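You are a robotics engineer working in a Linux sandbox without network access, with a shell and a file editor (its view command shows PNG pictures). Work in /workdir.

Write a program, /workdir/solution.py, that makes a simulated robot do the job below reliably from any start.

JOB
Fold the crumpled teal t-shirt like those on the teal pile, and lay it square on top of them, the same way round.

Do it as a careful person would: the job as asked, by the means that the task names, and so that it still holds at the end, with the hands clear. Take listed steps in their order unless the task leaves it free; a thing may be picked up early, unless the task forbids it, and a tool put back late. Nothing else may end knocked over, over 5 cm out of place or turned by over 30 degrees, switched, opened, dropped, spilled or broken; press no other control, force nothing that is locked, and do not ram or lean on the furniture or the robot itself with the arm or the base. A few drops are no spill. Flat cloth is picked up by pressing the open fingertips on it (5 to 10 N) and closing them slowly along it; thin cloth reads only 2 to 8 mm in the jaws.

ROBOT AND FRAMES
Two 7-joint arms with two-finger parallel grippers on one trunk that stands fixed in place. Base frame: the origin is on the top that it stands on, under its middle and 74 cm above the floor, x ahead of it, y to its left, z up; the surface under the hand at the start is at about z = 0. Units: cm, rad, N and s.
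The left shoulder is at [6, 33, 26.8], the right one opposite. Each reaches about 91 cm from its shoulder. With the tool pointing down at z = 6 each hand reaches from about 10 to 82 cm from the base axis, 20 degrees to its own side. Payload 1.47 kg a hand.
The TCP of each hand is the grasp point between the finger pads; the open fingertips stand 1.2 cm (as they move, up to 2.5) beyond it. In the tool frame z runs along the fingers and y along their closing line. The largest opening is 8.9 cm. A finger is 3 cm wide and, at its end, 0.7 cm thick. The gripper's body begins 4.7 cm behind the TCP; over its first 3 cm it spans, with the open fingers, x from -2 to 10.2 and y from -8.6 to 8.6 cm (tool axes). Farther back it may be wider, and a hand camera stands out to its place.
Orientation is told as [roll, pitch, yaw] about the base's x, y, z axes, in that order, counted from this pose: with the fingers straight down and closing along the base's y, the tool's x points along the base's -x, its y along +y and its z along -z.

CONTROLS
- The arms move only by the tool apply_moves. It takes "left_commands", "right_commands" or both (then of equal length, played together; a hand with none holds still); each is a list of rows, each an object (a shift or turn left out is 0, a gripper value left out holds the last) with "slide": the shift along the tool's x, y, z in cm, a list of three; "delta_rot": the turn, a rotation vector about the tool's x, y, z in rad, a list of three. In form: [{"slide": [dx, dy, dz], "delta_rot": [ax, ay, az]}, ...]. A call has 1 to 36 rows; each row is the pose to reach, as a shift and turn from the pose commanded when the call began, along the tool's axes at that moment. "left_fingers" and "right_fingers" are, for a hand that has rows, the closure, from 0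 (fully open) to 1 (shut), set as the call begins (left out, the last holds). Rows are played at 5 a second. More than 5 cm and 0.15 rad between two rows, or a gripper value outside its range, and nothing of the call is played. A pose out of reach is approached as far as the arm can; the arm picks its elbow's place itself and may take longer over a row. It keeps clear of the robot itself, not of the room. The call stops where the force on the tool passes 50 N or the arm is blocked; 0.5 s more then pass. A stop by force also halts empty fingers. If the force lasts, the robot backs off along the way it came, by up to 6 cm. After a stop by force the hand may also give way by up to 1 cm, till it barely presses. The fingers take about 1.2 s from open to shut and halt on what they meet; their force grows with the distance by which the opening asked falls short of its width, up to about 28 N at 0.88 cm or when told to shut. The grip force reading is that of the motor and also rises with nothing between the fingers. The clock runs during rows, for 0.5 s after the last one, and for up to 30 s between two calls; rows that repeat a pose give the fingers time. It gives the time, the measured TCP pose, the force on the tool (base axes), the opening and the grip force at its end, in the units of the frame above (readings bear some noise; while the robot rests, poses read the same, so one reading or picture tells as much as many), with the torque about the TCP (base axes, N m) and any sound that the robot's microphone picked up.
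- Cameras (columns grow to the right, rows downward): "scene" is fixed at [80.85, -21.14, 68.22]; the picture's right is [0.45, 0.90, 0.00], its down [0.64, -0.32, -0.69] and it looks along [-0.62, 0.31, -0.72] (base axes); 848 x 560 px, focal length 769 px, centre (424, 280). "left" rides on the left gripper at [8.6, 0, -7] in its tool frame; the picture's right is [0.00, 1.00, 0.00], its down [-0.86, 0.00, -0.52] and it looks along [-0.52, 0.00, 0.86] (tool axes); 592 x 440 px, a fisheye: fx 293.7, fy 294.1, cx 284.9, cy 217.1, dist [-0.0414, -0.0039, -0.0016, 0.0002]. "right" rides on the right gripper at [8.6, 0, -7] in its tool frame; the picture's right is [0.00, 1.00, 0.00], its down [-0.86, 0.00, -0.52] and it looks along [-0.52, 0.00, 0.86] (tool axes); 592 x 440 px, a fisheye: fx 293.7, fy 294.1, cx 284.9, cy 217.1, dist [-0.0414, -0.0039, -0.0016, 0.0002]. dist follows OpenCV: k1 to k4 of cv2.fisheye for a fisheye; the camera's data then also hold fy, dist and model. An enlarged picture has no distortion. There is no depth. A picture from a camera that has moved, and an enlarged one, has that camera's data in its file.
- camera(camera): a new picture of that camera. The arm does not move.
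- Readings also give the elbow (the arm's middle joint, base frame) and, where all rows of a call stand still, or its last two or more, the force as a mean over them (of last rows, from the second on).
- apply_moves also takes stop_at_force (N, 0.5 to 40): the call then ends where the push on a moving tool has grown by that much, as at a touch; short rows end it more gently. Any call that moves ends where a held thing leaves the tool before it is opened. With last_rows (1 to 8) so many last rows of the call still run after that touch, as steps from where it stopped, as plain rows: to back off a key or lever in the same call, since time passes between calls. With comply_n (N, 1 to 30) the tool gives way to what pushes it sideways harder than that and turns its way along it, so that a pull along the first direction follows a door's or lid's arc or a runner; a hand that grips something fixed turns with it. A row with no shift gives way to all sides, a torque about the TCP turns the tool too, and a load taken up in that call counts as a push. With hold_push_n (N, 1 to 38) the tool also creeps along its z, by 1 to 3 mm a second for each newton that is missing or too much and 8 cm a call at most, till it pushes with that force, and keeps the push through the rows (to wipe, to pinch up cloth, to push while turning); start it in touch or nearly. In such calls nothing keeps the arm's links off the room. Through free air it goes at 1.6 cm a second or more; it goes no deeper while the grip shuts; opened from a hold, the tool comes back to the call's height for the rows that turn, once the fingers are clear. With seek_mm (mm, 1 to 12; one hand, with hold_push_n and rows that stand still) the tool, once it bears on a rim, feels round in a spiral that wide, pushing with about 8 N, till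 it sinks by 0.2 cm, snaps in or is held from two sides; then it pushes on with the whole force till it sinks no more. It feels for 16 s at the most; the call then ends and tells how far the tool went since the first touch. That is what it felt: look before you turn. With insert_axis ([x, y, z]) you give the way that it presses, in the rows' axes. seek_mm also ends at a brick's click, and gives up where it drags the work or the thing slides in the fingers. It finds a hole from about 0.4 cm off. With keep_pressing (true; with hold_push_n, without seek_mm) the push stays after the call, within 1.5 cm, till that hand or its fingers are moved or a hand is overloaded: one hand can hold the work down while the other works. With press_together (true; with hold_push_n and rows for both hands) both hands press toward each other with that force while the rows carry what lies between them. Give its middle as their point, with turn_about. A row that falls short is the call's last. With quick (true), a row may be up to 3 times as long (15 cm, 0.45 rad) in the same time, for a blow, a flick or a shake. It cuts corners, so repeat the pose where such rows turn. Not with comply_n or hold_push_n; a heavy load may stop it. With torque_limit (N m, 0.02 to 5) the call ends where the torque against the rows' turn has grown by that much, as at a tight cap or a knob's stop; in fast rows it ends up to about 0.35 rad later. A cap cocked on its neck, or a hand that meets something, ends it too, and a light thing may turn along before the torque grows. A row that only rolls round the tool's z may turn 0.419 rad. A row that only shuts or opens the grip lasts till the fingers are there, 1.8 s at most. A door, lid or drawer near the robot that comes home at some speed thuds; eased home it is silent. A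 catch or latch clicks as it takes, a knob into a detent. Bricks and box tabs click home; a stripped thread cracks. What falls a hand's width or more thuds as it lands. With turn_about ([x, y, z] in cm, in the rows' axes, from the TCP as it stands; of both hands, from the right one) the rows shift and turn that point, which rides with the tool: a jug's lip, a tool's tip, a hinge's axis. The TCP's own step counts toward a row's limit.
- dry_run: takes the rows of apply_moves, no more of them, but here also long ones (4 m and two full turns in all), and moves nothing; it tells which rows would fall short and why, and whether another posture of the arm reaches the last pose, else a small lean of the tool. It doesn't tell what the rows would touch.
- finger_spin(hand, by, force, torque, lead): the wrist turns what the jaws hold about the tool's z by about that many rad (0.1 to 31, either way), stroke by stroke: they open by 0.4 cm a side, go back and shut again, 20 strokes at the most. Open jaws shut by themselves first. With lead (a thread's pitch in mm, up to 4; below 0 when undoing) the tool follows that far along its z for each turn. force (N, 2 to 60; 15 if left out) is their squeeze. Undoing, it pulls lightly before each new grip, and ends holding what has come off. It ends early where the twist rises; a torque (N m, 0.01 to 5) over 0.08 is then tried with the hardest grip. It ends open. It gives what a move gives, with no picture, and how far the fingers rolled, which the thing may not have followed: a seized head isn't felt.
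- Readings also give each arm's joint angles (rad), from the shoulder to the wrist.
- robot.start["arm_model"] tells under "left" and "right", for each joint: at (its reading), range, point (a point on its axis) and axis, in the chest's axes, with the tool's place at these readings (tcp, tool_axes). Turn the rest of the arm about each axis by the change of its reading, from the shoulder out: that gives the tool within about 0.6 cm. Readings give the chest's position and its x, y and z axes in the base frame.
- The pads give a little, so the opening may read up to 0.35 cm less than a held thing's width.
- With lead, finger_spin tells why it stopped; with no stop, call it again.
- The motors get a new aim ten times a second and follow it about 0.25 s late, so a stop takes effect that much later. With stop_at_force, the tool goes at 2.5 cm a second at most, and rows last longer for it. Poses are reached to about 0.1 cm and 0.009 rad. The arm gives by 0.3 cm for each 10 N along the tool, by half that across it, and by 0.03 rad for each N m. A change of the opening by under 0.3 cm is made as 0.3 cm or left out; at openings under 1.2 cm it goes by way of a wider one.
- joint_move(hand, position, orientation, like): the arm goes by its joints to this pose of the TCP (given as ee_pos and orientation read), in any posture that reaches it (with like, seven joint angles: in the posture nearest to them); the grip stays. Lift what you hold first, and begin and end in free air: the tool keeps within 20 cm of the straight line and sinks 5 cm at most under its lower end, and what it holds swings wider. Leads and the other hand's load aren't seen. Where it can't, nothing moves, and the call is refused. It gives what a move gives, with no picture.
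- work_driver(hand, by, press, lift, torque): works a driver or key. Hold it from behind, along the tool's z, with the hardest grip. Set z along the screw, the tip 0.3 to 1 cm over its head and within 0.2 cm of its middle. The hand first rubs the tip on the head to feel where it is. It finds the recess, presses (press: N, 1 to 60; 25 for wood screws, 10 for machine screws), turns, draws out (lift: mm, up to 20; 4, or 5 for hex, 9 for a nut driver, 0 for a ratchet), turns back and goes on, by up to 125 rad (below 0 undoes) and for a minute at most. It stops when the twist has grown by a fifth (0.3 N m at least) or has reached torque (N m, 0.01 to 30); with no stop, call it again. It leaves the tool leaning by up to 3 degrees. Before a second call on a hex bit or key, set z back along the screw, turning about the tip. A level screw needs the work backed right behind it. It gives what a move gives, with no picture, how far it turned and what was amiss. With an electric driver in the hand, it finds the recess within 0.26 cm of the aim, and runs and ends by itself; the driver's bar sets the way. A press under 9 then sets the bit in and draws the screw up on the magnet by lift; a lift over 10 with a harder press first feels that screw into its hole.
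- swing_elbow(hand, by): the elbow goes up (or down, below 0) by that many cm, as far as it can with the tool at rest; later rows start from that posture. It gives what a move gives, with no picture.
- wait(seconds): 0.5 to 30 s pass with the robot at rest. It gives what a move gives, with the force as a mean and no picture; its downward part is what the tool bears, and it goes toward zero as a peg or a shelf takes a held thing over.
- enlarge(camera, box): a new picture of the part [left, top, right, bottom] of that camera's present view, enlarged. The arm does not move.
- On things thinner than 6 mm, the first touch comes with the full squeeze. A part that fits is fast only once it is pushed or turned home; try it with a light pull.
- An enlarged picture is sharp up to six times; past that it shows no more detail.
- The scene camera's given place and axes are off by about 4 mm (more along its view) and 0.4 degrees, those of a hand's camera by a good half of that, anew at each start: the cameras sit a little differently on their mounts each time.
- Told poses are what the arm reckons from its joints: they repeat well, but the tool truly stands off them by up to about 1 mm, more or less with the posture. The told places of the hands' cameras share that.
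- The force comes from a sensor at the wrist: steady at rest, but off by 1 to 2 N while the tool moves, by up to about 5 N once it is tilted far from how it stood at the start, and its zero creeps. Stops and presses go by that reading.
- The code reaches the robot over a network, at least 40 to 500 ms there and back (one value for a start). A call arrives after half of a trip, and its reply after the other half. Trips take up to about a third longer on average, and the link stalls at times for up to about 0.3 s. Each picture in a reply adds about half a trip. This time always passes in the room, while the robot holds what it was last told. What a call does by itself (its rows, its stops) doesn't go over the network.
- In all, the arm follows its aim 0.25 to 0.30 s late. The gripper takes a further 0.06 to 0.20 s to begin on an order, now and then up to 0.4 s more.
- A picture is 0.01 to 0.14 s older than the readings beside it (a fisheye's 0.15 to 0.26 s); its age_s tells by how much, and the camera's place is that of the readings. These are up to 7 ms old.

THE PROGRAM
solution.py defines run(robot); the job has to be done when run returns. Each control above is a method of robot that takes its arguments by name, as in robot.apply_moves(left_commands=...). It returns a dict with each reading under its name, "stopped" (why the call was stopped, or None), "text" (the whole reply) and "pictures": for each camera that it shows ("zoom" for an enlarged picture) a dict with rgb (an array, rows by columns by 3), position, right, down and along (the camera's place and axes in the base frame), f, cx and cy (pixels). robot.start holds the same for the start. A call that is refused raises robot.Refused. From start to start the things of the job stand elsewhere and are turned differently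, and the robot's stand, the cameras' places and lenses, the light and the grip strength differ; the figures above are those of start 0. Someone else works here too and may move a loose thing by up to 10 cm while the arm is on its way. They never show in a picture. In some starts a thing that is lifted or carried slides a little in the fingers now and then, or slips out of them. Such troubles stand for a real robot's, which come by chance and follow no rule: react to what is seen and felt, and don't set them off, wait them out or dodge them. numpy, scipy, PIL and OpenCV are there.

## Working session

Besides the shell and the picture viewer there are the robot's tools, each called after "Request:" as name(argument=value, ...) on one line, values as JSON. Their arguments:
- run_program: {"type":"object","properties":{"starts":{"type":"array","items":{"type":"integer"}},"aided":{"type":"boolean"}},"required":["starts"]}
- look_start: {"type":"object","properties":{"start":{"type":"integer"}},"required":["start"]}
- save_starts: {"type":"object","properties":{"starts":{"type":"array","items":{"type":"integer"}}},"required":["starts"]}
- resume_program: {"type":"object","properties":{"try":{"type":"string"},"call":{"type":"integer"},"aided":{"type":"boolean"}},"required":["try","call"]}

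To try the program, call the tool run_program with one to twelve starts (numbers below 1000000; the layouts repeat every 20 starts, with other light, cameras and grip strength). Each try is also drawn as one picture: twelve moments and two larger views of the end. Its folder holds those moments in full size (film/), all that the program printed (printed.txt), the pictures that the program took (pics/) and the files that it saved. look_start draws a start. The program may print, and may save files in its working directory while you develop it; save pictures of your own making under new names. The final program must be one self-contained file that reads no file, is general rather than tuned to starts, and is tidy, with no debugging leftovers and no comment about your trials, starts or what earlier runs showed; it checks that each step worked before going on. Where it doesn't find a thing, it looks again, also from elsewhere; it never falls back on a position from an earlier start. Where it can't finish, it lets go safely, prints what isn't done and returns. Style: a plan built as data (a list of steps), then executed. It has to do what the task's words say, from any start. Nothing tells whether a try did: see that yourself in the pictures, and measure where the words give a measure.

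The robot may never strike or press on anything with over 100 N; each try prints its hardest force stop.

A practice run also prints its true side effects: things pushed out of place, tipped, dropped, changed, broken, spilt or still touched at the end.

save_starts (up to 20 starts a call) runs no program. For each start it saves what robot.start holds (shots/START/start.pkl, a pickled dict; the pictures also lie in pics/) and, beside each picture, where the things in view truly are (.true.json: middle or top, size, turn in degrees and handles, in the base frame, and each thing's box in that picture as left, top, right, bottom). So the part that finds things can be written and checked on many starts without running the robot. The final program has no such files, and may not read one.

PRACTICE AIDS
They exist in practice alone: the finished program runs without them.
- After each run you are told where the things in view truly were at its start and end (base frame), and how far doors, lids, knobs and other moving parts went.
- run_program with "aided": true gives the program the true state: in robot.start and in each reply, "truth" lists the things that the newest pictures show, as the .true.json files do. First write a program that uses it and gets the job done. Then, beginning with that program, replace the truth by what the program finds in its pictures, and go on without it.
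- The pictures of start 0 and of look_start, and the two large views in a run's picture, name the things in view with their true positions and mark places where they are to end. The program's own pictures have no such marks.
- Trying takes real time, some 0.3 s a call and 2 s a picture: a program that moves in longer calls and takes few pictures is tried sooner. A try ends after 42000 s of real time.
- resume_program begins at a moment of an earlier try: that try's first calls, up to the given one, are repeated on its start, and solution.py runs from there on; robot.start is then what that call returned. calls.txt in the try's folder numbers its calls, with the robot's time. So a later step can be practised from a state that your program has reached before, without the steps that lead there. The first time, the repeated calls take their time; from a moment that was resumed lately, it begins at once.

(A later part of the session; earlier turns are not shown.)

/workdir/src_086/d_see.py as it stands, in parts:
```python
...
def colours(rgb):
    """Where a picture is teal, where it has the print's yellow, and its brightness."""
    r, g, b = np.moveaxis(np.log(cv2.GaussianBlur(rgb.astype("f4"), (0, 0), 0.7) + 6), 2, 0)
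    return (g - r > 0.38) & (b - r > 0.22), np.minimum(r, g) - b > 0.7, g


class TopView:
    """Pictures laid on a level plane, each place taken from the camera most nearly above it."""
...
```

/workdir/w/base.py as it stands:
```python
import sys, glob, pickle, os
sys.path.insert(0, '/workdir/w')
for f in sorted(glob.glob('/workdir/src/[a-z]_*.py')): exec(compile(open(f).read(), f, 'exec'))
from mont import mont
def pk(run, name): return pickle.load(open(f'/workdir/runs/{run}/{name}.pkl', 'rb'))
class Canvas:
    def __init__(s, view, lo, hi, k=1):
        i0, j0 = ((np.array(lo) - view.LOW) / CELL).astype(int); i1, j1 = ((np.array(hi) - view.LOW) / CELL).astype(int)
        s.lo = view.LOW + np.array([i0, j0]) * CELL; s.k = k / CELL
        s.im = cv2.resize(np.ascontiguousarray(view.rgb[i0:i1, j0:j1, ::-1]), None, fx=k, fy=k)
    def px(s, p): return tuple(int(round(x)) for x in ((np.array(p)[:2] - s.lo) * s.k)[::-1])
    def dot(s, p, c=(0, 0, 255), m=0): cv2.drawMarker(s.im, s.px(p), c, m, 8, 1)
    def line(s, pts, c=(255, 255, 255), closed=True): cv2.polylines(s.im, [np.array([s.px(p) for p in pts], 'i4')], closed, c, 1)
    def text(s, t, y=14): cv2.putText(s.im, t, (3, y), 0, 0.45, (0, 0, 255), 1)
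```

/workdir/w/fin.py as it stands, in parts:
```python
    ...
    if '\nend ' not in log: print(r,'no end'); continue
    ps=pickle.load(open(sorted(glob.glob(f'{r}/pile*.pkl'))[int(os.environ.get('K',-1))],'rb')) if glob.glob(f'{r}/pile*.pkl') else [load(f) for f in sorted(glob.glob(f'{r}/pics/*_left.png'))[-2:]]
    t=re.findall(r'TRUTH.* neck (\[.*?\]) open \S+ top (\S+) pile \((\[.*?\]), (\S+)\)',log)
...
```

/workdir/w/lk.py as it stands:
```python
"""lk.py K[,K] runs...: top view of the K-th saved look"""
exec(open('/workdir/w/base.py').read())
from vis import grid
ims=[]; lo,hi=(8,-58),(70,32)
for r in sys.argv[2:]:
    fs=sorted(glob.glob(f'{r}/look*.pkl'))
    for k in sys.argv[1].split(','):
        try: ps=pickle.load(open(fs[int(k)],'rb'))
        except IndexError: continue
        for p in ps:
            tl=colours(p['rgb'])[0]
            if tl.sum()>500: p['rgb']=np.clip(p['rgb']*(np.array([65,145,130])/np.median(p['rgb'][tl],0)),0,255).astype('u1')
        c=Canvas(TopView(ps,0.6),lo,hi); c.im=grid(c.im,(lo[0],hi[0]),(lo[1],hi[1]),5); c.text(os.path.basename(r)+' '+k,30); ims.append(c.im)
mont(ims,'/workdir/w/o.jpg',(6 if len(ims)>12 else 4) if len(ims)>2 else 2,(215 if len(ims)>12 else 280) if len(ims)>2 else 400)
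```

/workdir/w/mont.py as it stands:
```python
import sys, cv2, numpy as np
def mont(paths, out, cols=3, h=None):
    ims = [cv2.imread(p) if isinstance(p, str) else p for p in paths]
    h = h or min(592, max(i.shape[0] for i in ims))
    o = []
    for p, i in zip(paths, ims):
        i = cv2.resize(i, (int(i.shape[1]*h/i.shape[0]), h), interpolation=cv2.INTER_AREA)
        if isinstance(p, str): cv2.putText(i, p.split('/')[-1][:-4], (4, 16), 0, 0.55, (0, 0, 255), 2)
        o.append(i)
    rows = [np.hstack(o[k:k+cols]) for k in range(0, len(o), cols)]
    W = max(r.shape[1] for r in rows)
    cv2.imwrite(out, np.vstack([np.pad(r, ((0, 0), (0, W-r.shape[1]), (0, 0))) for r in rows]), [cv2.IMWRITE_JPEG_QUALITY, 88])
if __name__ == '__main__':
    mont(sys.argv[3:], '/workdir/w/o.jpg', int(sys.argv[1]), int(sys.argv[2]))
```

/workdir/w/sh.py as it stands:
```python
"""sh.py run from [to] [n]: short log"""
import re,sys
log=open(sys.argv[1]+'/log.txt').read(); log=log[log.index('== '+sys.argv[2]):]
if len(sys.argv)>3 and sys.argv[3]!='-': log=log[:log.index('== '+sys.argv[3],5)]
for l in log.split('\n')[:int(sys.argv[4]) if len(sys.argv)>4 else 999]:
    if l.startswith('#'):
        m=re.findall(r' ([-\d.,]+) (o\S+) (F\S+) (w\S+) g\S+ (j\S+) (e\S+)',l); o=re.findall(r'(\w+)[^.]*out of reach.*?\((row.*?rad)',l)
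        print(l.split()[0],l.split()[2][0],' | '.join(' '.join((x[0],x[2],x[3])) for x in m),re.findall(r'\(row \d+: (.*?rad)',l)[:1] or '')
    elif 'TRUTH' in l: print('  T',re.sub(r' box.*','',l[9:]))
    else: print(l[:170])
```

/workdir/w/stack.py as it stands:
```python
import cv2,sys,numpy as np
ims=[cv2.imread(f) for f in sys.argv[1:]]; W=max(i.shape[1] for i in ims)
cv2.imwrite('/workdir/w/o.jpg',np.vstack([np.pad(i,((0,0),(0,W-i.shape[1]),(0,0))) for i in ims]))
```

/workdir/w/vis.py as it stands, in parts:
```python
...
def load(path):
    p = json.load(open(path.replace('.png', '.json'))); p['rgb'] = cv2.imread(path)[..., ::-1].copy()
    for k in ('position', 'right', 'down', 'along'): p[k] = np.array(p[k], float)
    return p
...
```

View /workdir/w/o.jpg

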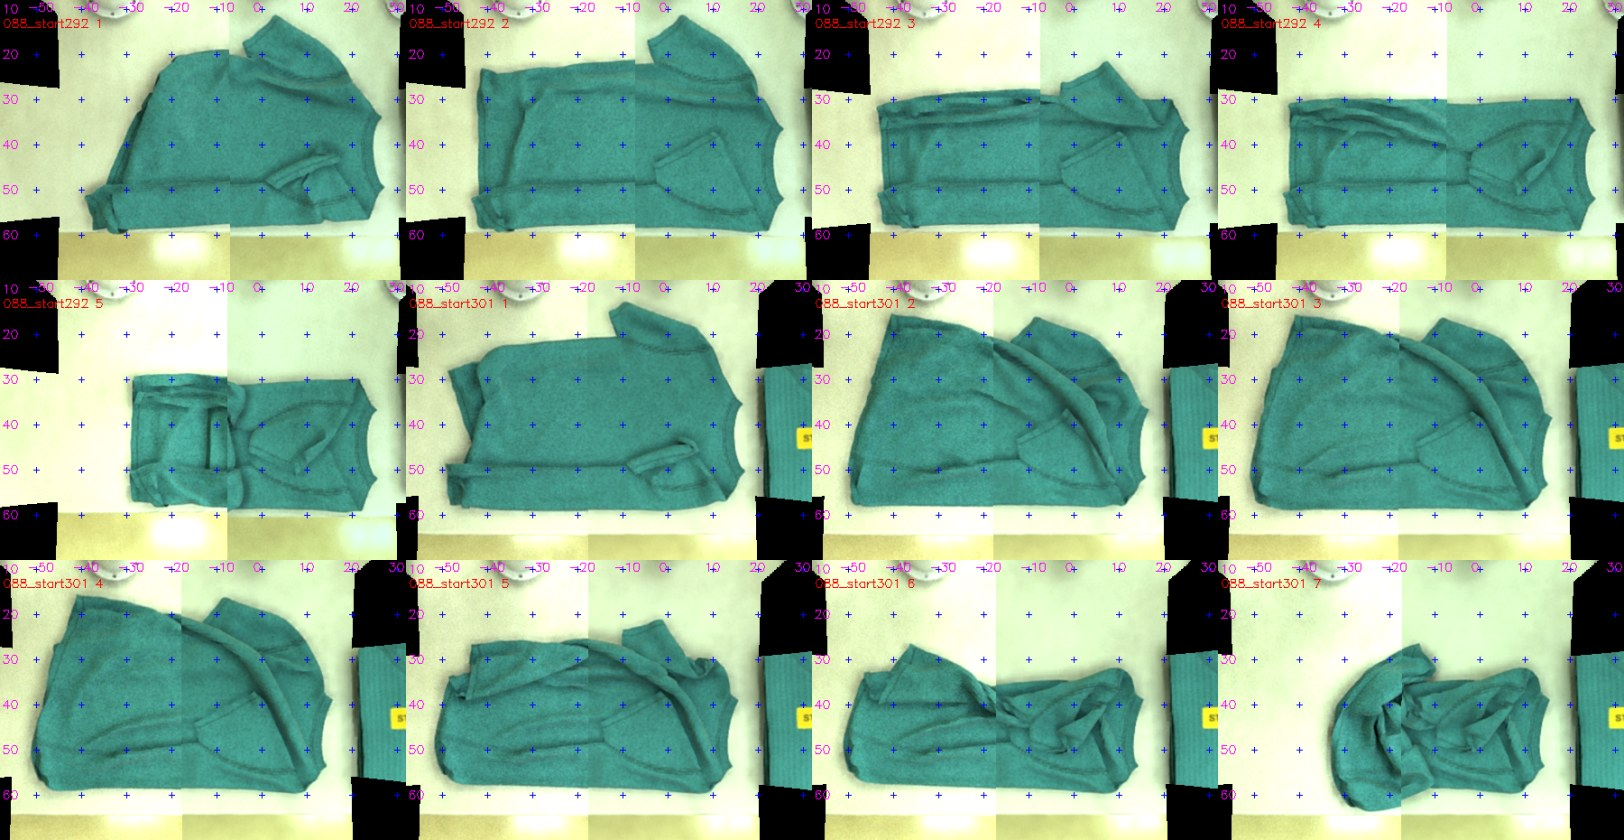

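```bash
cd /workdir && python3 w/sh.py runs/088_start301 take_far_side fold_near_side | cut -c1-130; ls runs/088_start301/film; grep -E "^#(5[2-9]|6[01]|8[0-7]|11[0-8]) " runs/088_start301/log.txt | cut -d' ' -f1,2 | tr '\n' ' '; python3 w/stack.py runs/088_start301/film/0[2-5]*
```

```text
== take_far_side
#47 a 57.5,11.4,7.7 F0.0,0.1,0.1 w4.4 | 57.9,-45.3,7.6 F0.2,-0.3,0.1 w4.45 
#50 a 57.4,11.3,2.8 F0.3,0.3,0.2 w4.4 | 57.9,-45.2,2.8 F0.1,-0.2,1.7 w4.45 
#51 a 57.4,11.1,2.9 F-0.3,0.0,2.3 w0.45 | 57.9,-45.3,3.0 F-1.4,-0.5,6.0 w0.4 
#52 a 22.4,9.7,42.3 F0.0,-0.1,-0.8 w0.4 | 22.4,-45.4,42.1 F0.3,0.2,-0.5 w0.35 
#53 a 22.5,10.2,42.3 F0.2,-0.4,-0.6 w0.4 | 22.4,-45.9,42.0 F0.2,0.5,-0.1 w0.35 
#54 a 22.5,10.7,42.3 F0.1,-0.2,-0.7 w0.4 | 22.4,-46.4,42.1 F0.2,0.6,-0.3 w0.35 
#55 a 22.4,11.2,42.3 F0.2,-0.6,-0.6 w0.4 | 22.4,-46.9,42.0 F0.2,0.5,-0.1 w0.35 
#56 a 22.5,11.7,42.2 F0.3,-0.7,-0.6 w0.4 | 22.4,-47.4,42.1 F0.3,0.8,0.0 w0.35 
== lay_again
#57 a 57.7,9.6,3.9 F0.5,0.2,0.0 w0.4 | 57.6,-48.3,3.5 F-0.3,-0.1,0.0 w0.35 
#58 a 57.7,9.7,3.8 F0.5,0.4,0.3 w3.12 | 57.6,-48.3,3.5 F-0.2,-0.3,0.3 w3.04 
#59 a 59.6,9.7,15.3 F0.8,0.8,0.3 w3.12 | 59.5,-48.2,15.1 F-0.6,-0.4,0.0 w3.04 
== check_laid
#60 a 59.5,9.7,15.2 F0.6,0.3,0.3 w3.12 | 59.3,-48.2,25.9 F-0.3,-0.5,0.5 w3.04 
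#61 j 59.5,9.7,15.2 F0.6,0.6,0.3 w3.12 | 58.9,-48.0,32.0 F0.0,0.0,0.2 w3.04 
#62 a 41.5,10.8,38.0 F0.0,0.0,-0.3 w8.83 | 41.4,-46.6,38.0 F0.1,-0.1,0.2 w8.88 
flat Frame(origin=array([57.59, 16.2 ]), u=array([1., 0.])) len 64.0 med 65.4 collar -13.387143061794044 -13.387143061794044 sides
SAY hang it smooth: the hem is curled
== take_far_side
#65 a 56.6,10.7,7.7 F0.3,0.0,-0.1 w4.35 | 56.9,-41.8,7.7 F0.2,-0.2,0.1 w4.45 
#68 a 56.8,10.8,2.8 F0.3,0.5,0.0 w4.35 | 56.8,-41.7,2.8 F-0.2,-0.3,0.4 w4.45 
#69 a 56.8,10.8,2.9 F-0.6,-0.3,2.9 w0.4 | 56.9,-41.7,2.8 F0.1,-0.3,0.7 w0.24 
#70 a 56.8,10.8,2.9 F-0.6,-0.3,3.1 w0.4 | 56.9,-41.7,2.8 F0.1,-0.5,0.5 w3.97 
#71 a 56.8,10.8,2.9 F-0.4,-0.5,3.2 w0.4 | 55.7,-41.7,7.5 F0.1,-0.2,0.4 w6.37 
#73 a 56.8,10.8,2.9 F-0.2,-0.2,2.9 w0.4 | 55.9,-41.7,2.5 F-0.2,-0.1,0.6 w6.37 
#74 a 56.8,10.8,2.9 F-0.7,-0.5,2.8 w0.4 | 55.7,-41.6,2.9 F0.2,-0.4,0.7 w0.24 
#75 a 56.8,10.8,2.9 F-0.4,-0.4,3.0 w0.4 | 55.7,-41.6,2.9 F0.3,-0.3,0.0 w3.97 
#76 a 56.8,10.8,2.9 F-0.6,-0.5,3.0 w0.4 | 54.7,-41.8,7.1 F0.5,0.1,0.3 w8.35 
#78 a 56.8,10.8,2.9 F-0.3,-0.3,3.0 w0.4 | 54.7,-41.6,2.1 F-0.6,0.1,1.6 w8.35 
#79 a 56.8,10.8,2.9 F-0.4,-0.4,2.8 w0.4 | 54.7,-41.8,3.1 F0.2,0.1,0.2 w0.32 
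#80 a 56.8,10.8,2.9 F-0.1,-0.3,2.8 w0.4 | 54.7,-41.8,3.1 F0.2,-0.2,0.1 w0.32 
#81 a 22.3,10.0,42.2 F0.3,0.0,-1.1 w0.4 | 22.7,-41.5,42.5 F0.3,0.2,-0.6 w0.32 
#82 a 22.4,10.4,42.2 F0.2,0.1,-0.5 w0.4 | 22.6,-42.0,42.5 F0.2,0.3,-0.5 w0.32 
#83 a 22.3,10.9,42.2 F0.3,-0.4,-0.7 w0.4 | 22.7,-42.5,42.5 F0.2,0.6,-0.6 w0.32 
#84 a 22.3,11.4,42.2 F0.0,-0.6,-0.7 w0.4 | 22.6,-42.9,42.5 F0.3,0.8,-0.4 w0.32 
== lay_again
#85 a 57.7,9.9,3.7 F0.6,0.3,0.1 w0.4 | 57.6,-43.7,3.6 F-0.1,0.1,0.6 w0.32 
#86 a 57.7,9.9,3.7 F1.0,0.8,0.2 w3.07 | 57.6,-43.7,3.7 F-0.3,-0.1,-0.1 w3.12 
#87 a 59.6,9.8,15.1 F0.7,0.7,0.2 w3.07 | 59.5,-43.7,15.1 F-0.1,-0.2,0.5 w3.12 
== check_laid
#88 a 41.5,10.8,38.1 F0.3,0.0,-0.3 w8.88 | 41.5,-46.7,38.0 F0.2,-0.5,0.1 w8.88 
flat Frame(origin=array([58.38, 15.6 ]), u=array([1., 0.])) len 64.0 med 65.5 collar -12.484117591517954 -12.484117591517954 sides
SAY hang it smooth: the hem is curled
== take_far_side
#91 a 57.5,10.3,7.8 F0.3,0.2,0.2 w4.45 | 57.6,-41.8,7.9 F0.2,-0.1,0.3 w4.4 
#94 a 57.5,10.4,2.7 F0.4,0.3,0.4 w4.45 | 57.6,-41.8,2.7 F0.2,-0.1,0.4 w4.4 
#95 a 57.5,10.4,2.8 F-0.3,0.0,2.2 w0.35 | 57.7,-41.9,2.8 F0.0,0.0,0.5 w0.24 
#96 a 57.5,10.4,2.8 F-0.5,0.1,2.7 w0.35 | 57.7,-41.9,2.8 F0.3,-0.1,0.1 w3.97 
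#97 a 57.5,10.4,2.7 F-0.2,-0.2,2.6 w0.35 | 56.5,-41.9,7.5 F0.1,-0.3,-0.2 w6.37 
#99 a 57.5,10.4,2.7 F-0.4,-0.1,2.7 w0.35 | 56.5,-41.9,2.5 F0.2,-0.1,1.0 w6.37 
#100 a 57.5,10.4,2.7 F-0.3,-0.1,2.8 w0.35 | 56.6,-41.9,2.9 F0.1,-0.1,0.9 w0.24 
#101 a 57.5,10.4,2.7 F-0.2,0.0,2.6 w0.35 | 56.5,-41.9,2.9 F0.1,0.2,0.2 w3.97 
#102 a 57.5,10.4,2.7 F-0.3,0.0,2.7 w0.35 | 55.5,-41.9,7.0 F0.4,0.3,0.1 w8.32 
#104 a 57.5,10.4,2.7 F-0.3,0.0,2.9 w0.35 | 55.4,-41.9,2.1 F-0.2,-0.4,0.8 w8.32 
#105 a 57.5,10.4,2.7 F-0.2,0.3,2.9 w0.35 | 55.5,-41.9,3.1 F-0.2,-0.2,1.0 w0.24 
#106 a 57.5,10.4,2.7 F0.0,0.3,3.0 w0.35 | 55.5,-41.9,3.1 F0.3,-0.4,0.0 w3.97 
#107 a 57.5,10.4,2.7 F0.0,-0.1,2.8 w0.35 | 55.4,-41.9,7.0 F0.2,-0.2,0.1 w8.4 
#109 a 57.5,10.4,2.7 F-0.3,0.0,3.0 w0.35 | 55.5,-42.0,2.0 F0.3,-0.3,0.7 w8.45 
#110 a 57.5,10.4,2.7 F-0.2,0.4,3.0 w0.35 | 55.4,-41.9,3.1 F-0.2,0.2,0.3 w0.29 
#111 a 57.5,10.4,2.7 F-0.3,0.2,2.9 w0.35 | 55.4,-41.9,3.1 F-0.2,-0.1,0.6 w0.29 
#112 a 22.3,10.0,42.3 F0.5,0.0,-0.9 w0.35 | 22.5,-41.1,42.4 F0.3,0.1,-0.8 w0.29 
#113 a 22.4,10.4,42.2 F0.2,-0.1,-0.9 w0.35 | 22.5,-41.7,42.4 F0.2,0.3,-0.4 w0.29 
#114 a 22.3,10.9,42.1 F0.1,-0.4,-0.9 w0.35 | 22.5,-42.1,42.4 F0.2,0.5,-0.4 w0.29 
#115 a 22.3,11.4,42.2 F0.2,-0.7,-0.7 w0.35 | 22.5,-42.7,42.4 F0.0,0.9,-0.4 w0.29 
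== lay_again
#116 a 57.8,9.8,3.7 F0.9,0.3,0.7 w0.35 | 57.9,-43.0,3.8 F0.2,-0.5,0.3 w0.29 
#117 a 57.8,9.8,3.7 F0.9,0.4,0.1 w3.07 | 57.8,-43.0,3.8 F0.1,-0.5,0.1 w3.07 
#118 a 59.6,9.8,15.1 F0.6,0.4,0.4 w3.07 | 59.7,-43.0,15.2 F0.0,-0.5,0.4 w3.07 
== check_laid
#119 a 41.5,10.7,38.0 F0.2,0.5,-0.1 w8.88 | 41.6,-46.6,38.1 F0.3,-0.2,0.2 w8.88 
flat Frame(origin=array([58.71, 15.2 ]), u=array([ 1.  , -0.01])) len 63.7 med 65.1 collar -12.30577636253326 -12.30577636253326 s
SAY hang it smooth: the hem is curled
  T  [[47.3, -51.0, 0.2], [24.3, -43.9, 0.2], [22.3, -4.4, 0.1], [38.7, 0.6, 1.5]] neck [45.6, 14.1, 0.2] open 0.7 top 5.3 pile ([

00_0s.png
01_21s.png
02_47s.png
03_74s.png
04_102s.png
05_122s.png
06_155s.png
07_185s.png
08_233s.png
09_278s.png
10_346s.png
11_405s.png
#52 t=92 #53 t=94 #54 t=94 #55 t=95 #56 t=96 #57 t=102 #58 t=104 #59 t=106 #60 t=108 #61 t=113 #80 t=142 #81 t=147 #82 t=148 #83 t=148 #84 t=150 #85 t=154 #86 t=155 #87 t=157 #110 t=197 #111 t=198 #112 t=202 #113 t=204 #114 t=205 #115 t=206 #116 t=209 #117 t=211 #118 t=213 
```

View /workdir/w/o.jpg

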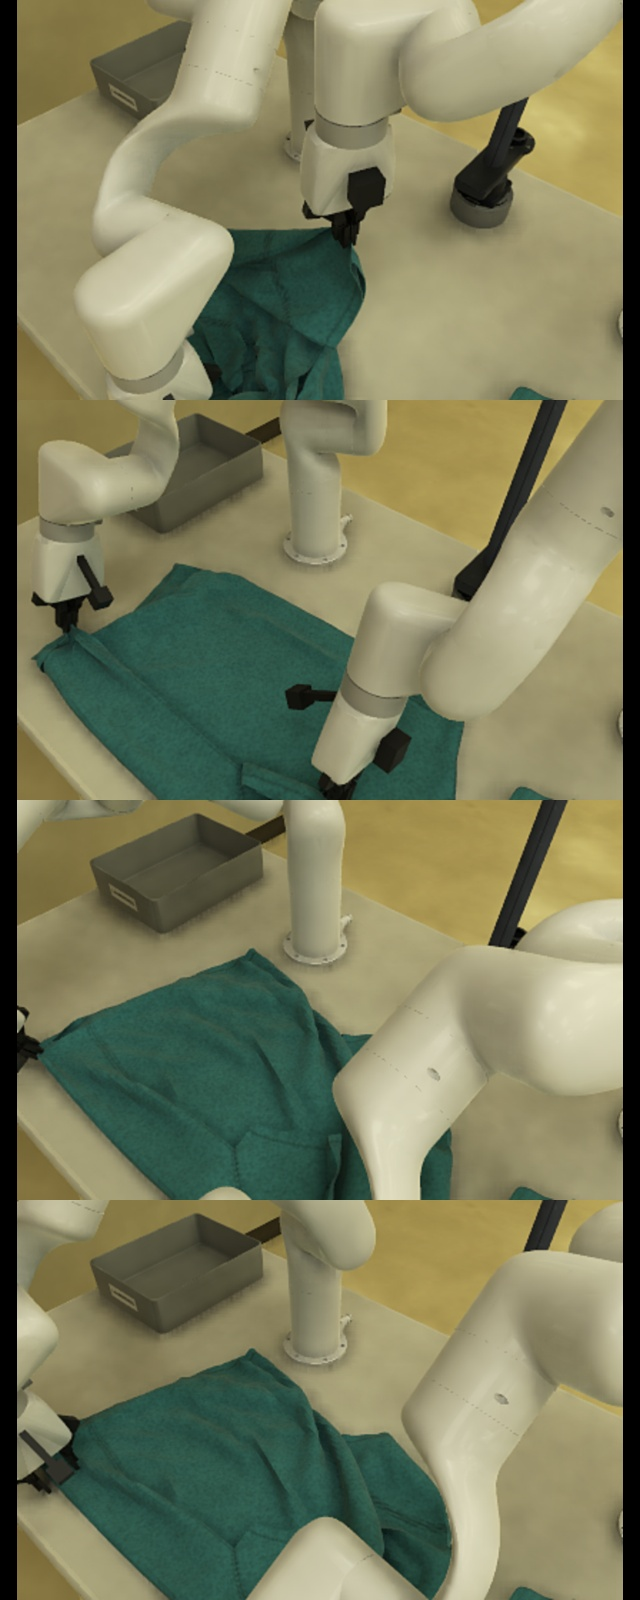

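```bash
cd /workdir && diff <(sed -n '/^def take_far_side/,/^def see_spread/p' src_082/f_job.py) <(sed -n '/^def take_far_side/,/^def see_spread/p' src/f_job.py) | head -24; python3 w/lk.py 1 runs/088_start*[02468] runs/088_start*[13579]
```

```text
2,4c2,3
<     """Pinch the folded side at the shoulder, and at the hem unless its corner is still held; curls fall out as it hangs."""
<     flat, bench, arms = job.flat, job.bench, job.arms
<     frame = flat.frame
---
>     """Pinch the far side's crease at both ends and lift the shirt by it; curls fall out as it hangs."""
>     flat, frame = job.flat, job.flat.frame
6,11c5,7
<     places = {"left": frame.place(-1.2, shoulder - 2), "right": frame.place(-1.2, hem + 3 + 4.5 * (job.attempt > P["keep"]))}
<     spots = {hand: (place, lean(frame.axes(hand), -frame.u, 0.15)) for hand, place in places.items()}
<     job.shoulder, job.flap = shoulder - 2 - flat.top, 0
<     if "right" in arms.holding:
<         places["right"], job.flap = arms.tips("right")[:2], P["flap"]
<     ends = side_ends(job, np.linalg.norm(places["left"] - places["right"]) - 1.5)
---
>     along = {"left": shoulder - 2, "right": hem + (7.5 if job.attempt else 3)}
>     spots = {hand: (frame.place(-1.2, b), lean(frame.axes(hand), -frame.u, 0.15)) for hand, b in along.items()}
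>     job.ends = {"left": np.array([13, along["left"] - flat.top]), "right": np.array([13, along["right"] - flat.top + 1.5])}
13,17c9
<             Move(descent(bench, ends, [(10, 0), (33, 0), (P["h2"], 0)], (-21, -21)), rest=4), Tauten(0.55, (0.5, 0.5))]
< 
< 
< def side_ends(job, span):
<     return {"left": np.array([13, job.shoulder]), "right": np.array([13 + job.flap, job.shoulder - np.sqrt(span ** 2 - job.flap ** 2)])}
```

View /workdir/w/o.jpg

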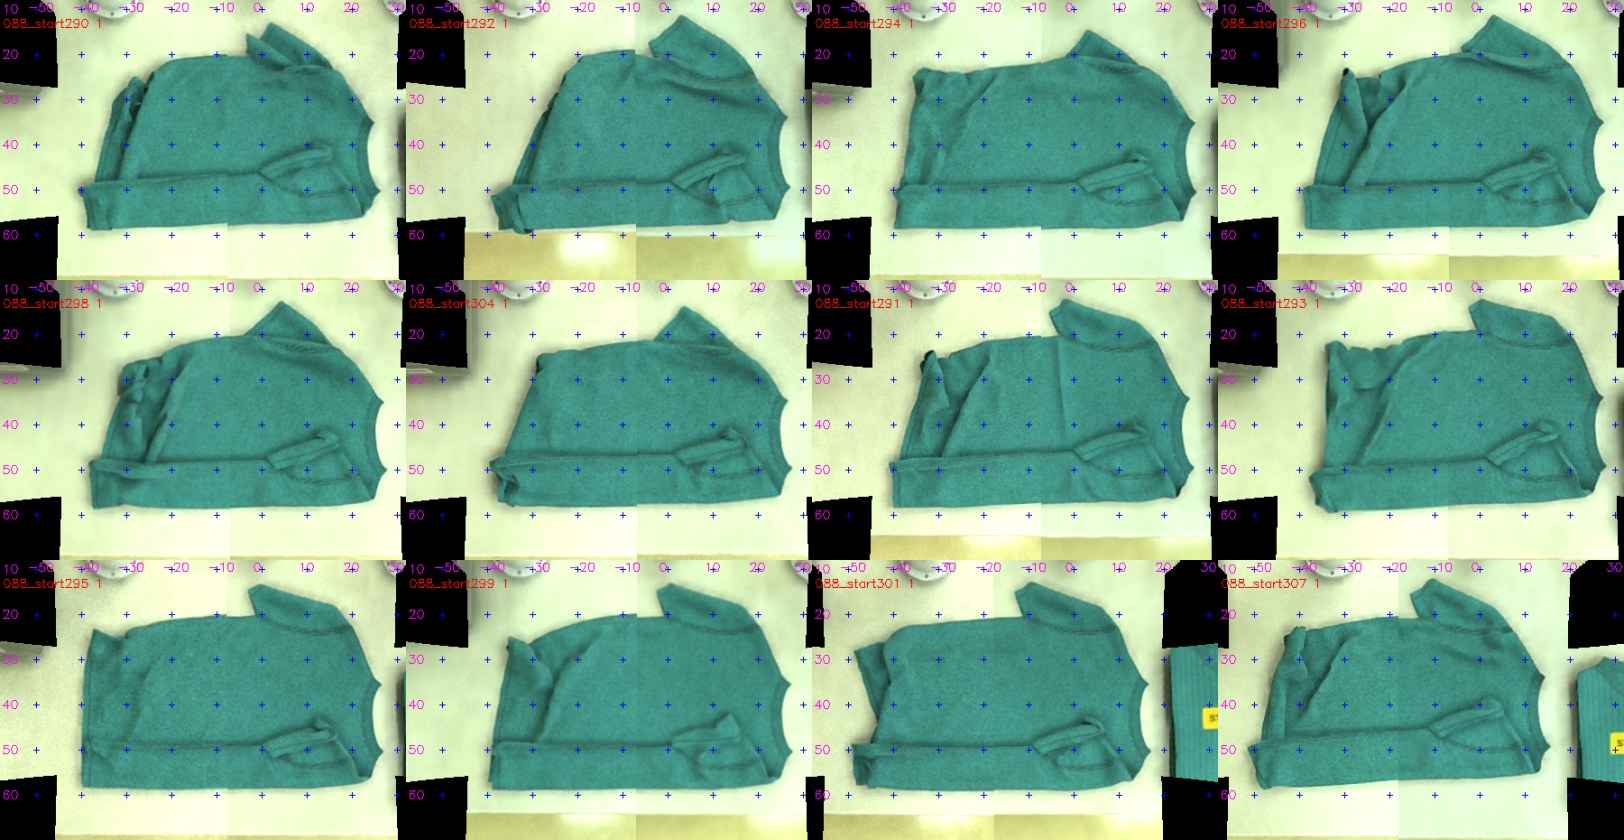

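```bash
cd /workdir && grep -l "hem is curled" runs/08[268]*/log.txt; cat > w/hm.py <<'EOF'
"""hm.py K,K runs: close view of the hem's far corner"""
exec(open('/workdir/w/base.py').read())
import re
ims=[]
for r in sys.argv[2:]:
    fs=sorted(glob.glob(f'{r}/look*.pkl')); log=open(f'{r}/log.txt').read()
    fl=re.findall(r'\nflat Frame\(origin=array\((\[.*?\])\).*? med (\S+)',log)
    ws=[re.findall(r' w(\S+) g\S+ j\S+ e\S+ \n',p.split('== lay_again')[0])[-1] for p in log.split('== take_far_side')[1:]]
    for k in map(int,sys.argv[1].split(',')):
        if k>len(ws)+1: continue
        ps=pickle.load(open(fs[k],'rb')); o=np.array(eval(fl[k-1][0]))
        for p in ps:
            tl=colours(p['rgb'])[0]
            if tl.sum()>500: p['rgb']=np.clip(p['rgb']*(np.array([65,145,130])/np.median(p['rgb'][tl],0)),0,255).astype('u1')
        c=Canvas(TopView(ps,0.6),o+(-40,-72),o+(3,-47),1.4); c.line([o+(-40,-68),o+(3,-68)],(0,0,255)); c.text(r[-3:]+' %d m%s'%(k,fl[k-1][1]),12); c.text(ws[k-1] if k<=len(ws) else '',26); ims.append(c.im)
mont(ims,'/workdir/w/o.jpg',10,300)
EOF
python3 w/hm.py 1,2,3,4 runs/088* runs/086_start276 runs/086_start28[01]  runs/086_start27[248]
```

```text
runs/086_start276/log.txt
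runs/088_start290/log.txt
runs/088_start293/log.txt
runs/088_start301/log.txtTraceback (most recent call last):
  File "/workdir/w/hm.py", line 8, in <module>
    ws=[re.findall(r' w(\S+) g\S+ j\S+ e\S+ \n',p.split('== lay_again')[0])[-1] for p in log.split('== take_far_side')[1:]]
        ~~~~~~~~~~~~~~~~~~~~~~~~~~~~~~~~~~~~~~~~~~~~~~~~~~~~~~~~~~~~~~~~~~~^^^^
IndexError: list index out of range
```

View /workdir/w/o.jpg

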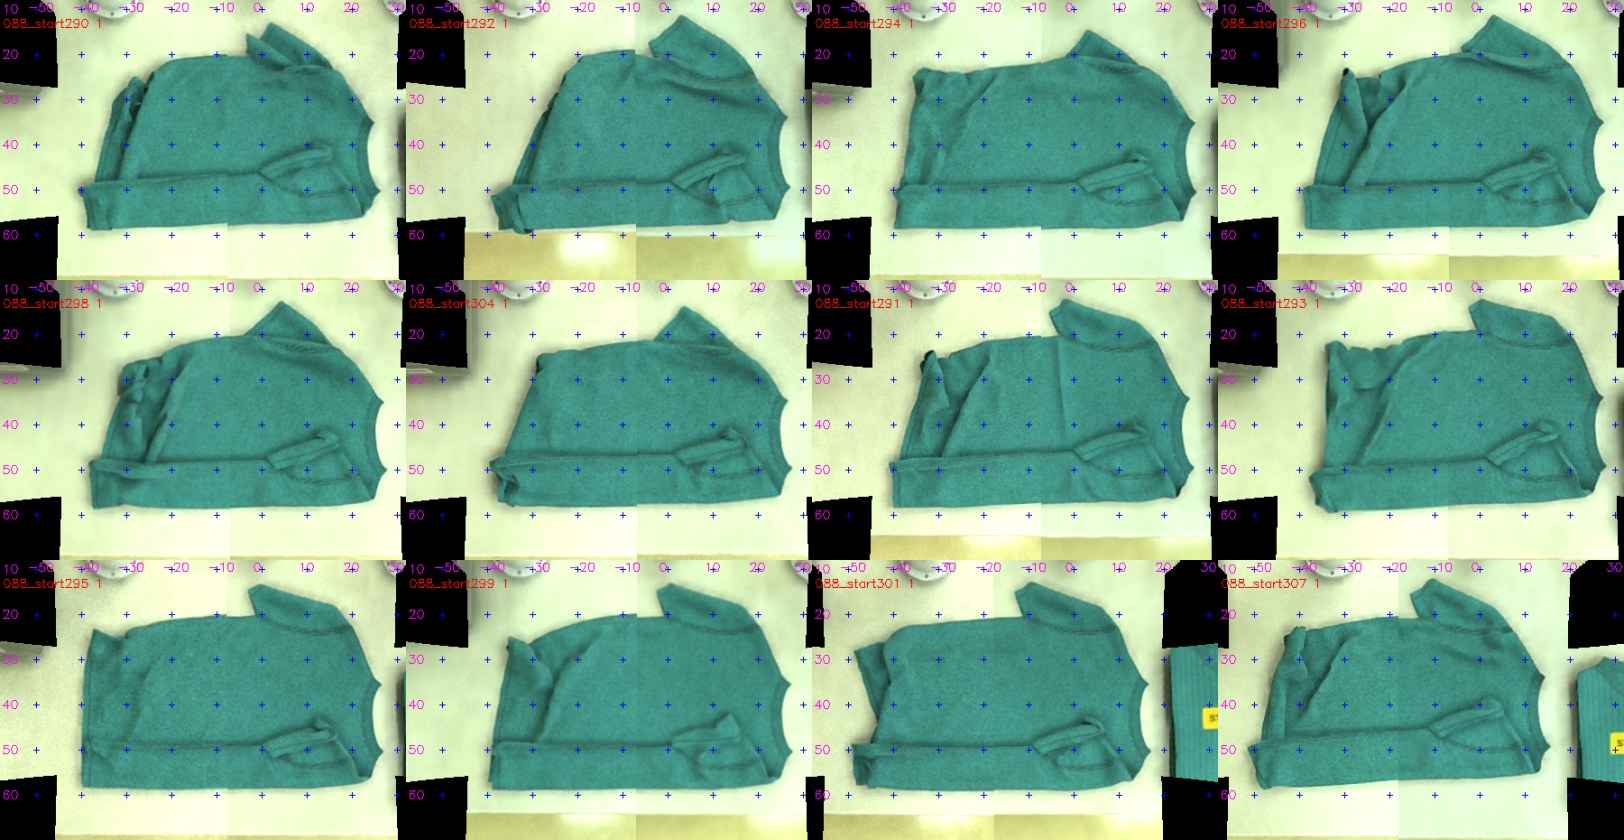

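```bash
cd /workdir && sed -i "s/ g\\\\S+ j\\\\S+ e\\\\S+ \\\\n'/ g'/" w/hm.py && python3 w/hm.py 1,2,3,4 runs/088* runs/086_start276 runs/086_start28[01]  runs/086_start27[248] && echo ok
```

```text
ok
```

View /workdir/w/o.jpg

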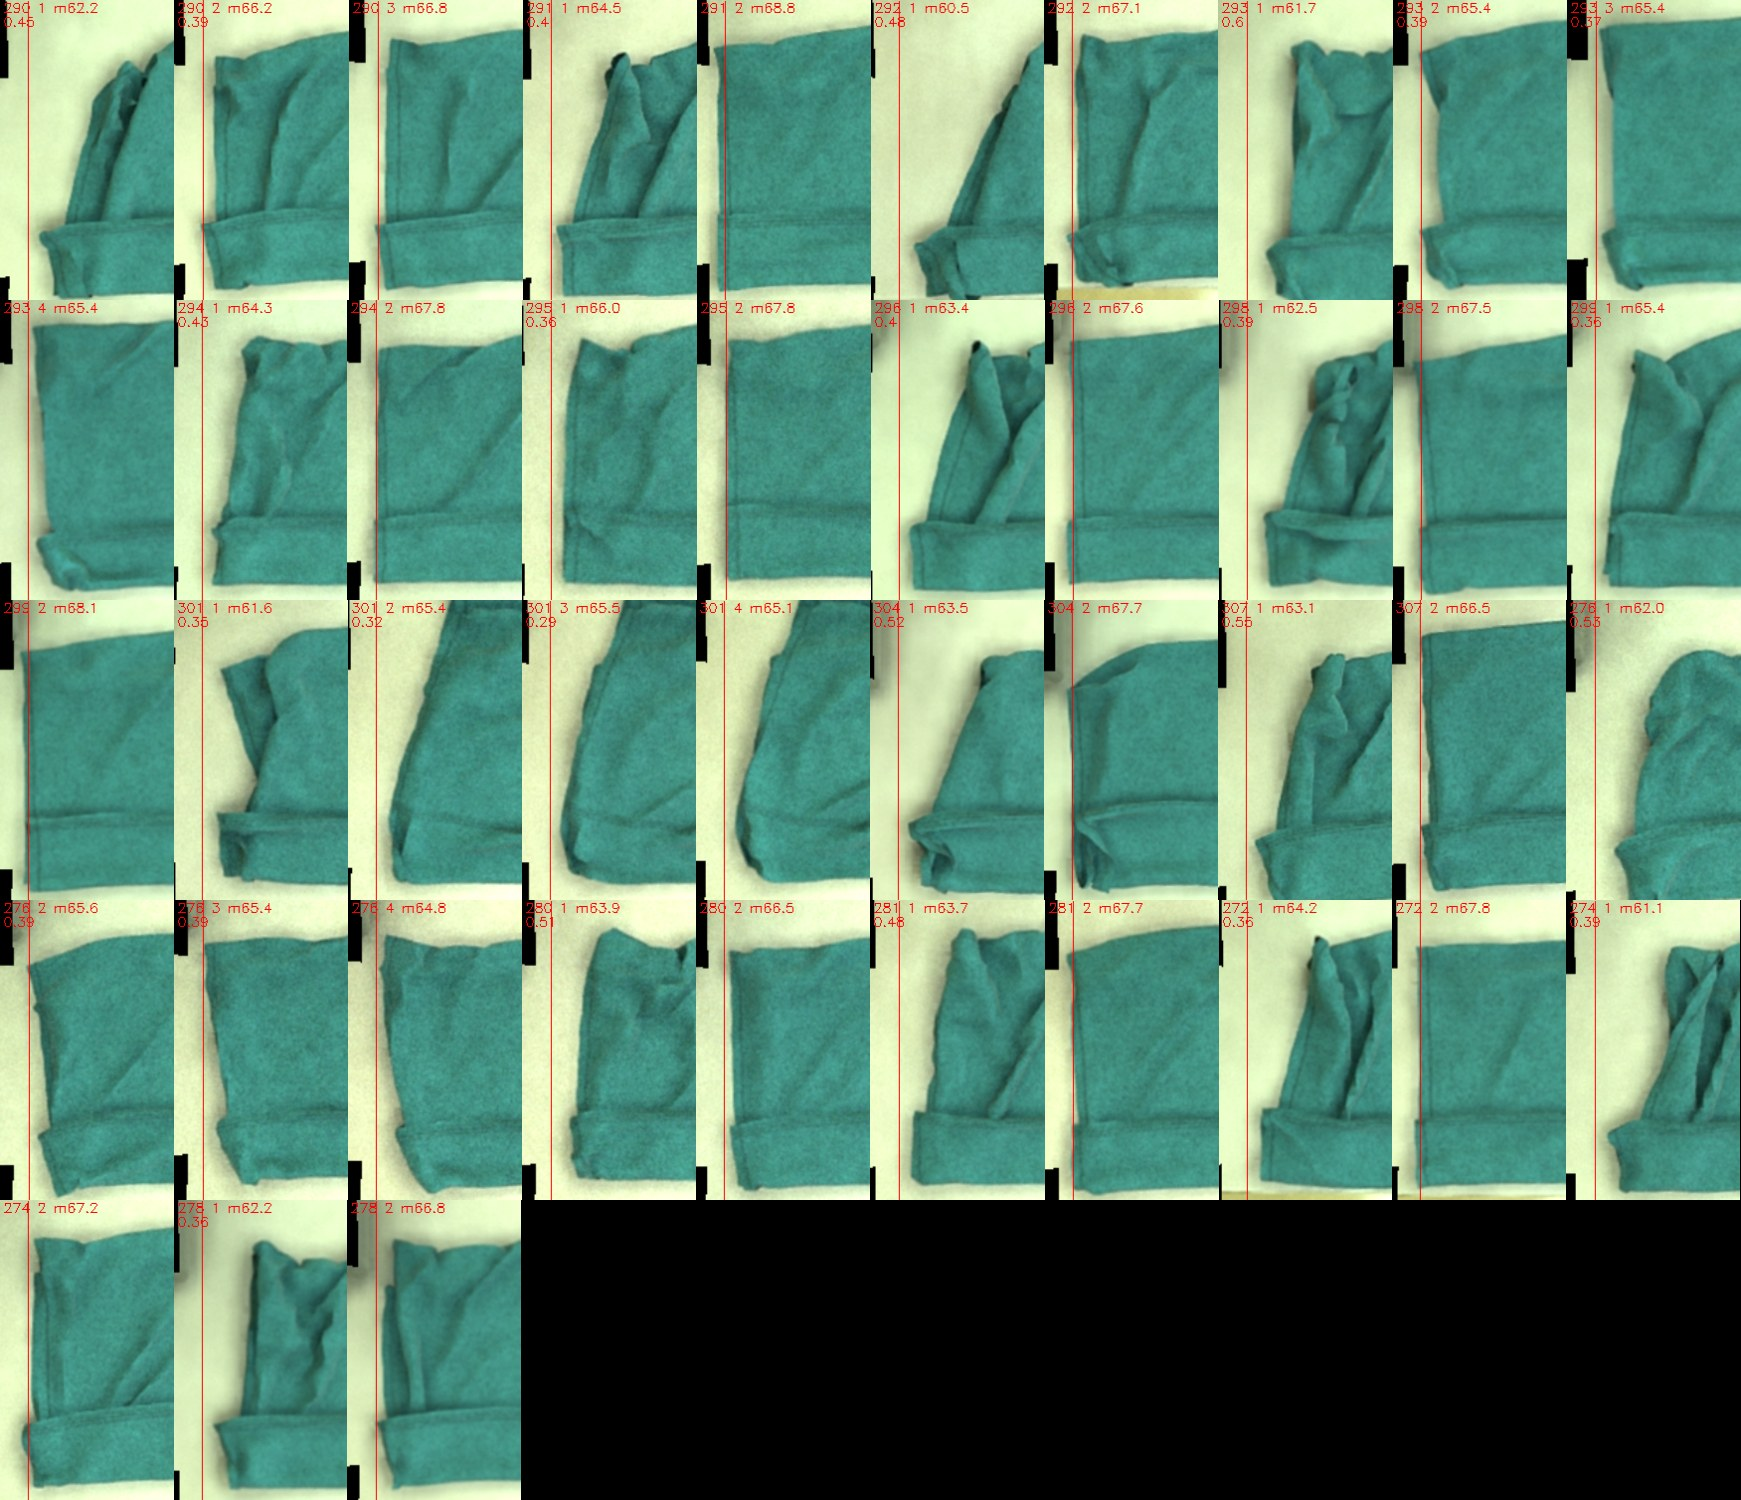

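```bash
cd /workdir && python3 w/sh.py runs/088_start292 fold_up_hem lift_packet | cut -c1-170; cat > w/sw.py <<'EOF'
"""sw.py runs: left camera at the end of the swing, and after lay-down"""
exec(open('/workdir/w/base.py').read())
import json
ims=[]
for r in sys.argv[1:]:
    fs=sorted(glob.glob(f'{r}/pics/*_left.png')); n=len(glob.glob(f'{r}/pile*.pkl'))-2
    for f in fs[-2*n-1:][:2]:
        im=cv2.imread(f); cv2.putText(im,r[-3:],(4,20),0,0.7,(0,0,255),2); ims.append(im)
mont(ims,'/workdir/w/o.jpg',4,330)
EOF
python3 w/sw.py runs/088_start29[0215]
```

```text
== fold_up_hem
#97 a 32.7,54.9,38.1 F0.3,-0.3,0.1 w8.88 | 42.8,-36.3,38.0 F-0.1,-0.2,0.3 w8.88 
#99 a 43.0,55.0,37.9 F0.4,-0.2,0.1 w8.88 | 42.8,-36.4,38.0 F-0.2,0.0,0.4 w8.88 
collar height 3.4 top 3.5
#101 j 43.0,55.0,32.0 F0.3,0.0,0.0 w8.88 | 42.8,-36.4,38.0 F-0.1,-0.3,0.0 w8.88 
#102 j 43.0,55.0,32.0 F0.3,-0.1,0.0 w8.88 | 42.7,-36.3,32.0 F0.2,0.1,0.5 w8.88 
#103 a 32.4,6.8,24.5 F0.3,0.2,-0.1 w4.44 | 55.0,-29.0,24.5 F0.4,-0.2,0.5 w4.37 
#104 a 31.1,-28.2,7.6 F0.3,-0.1,0.0 w3.65 | 55.0,-29.3,7.6 F0.0,-0.1,0.4 w3.55 
#107 a 31.0,-28.3,2.8 F0.1,-0.1,1.0 w3.65 | 55.0,-29.3,2.8 F0.3,0.1,0.4 w3.6 
#108 a 31.0,-28.4,2.8 F0.3,-0.4,3.2 w0.31 | 55.1,-29.2,2.8 F-0.2,0.2,2.9 w0.19 
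#109 a 33.1,15.5,3.7 F-0.2,-0.4,1.4 w0.31 | 56.4,14.6,3.7 F0.2,-0.5,2.6 w0.19 
  T  [[57.2, 15.5, 0.5], [36.5, 17.3, 2.0], [46.5, 9.1, 1.7], [38.2, 11.6, 0.7]] neck [43.6, 23.1, 0.2] open 0.28 top 6.1 pile ([37.0, 44.9, 2.9], 91.0)
```

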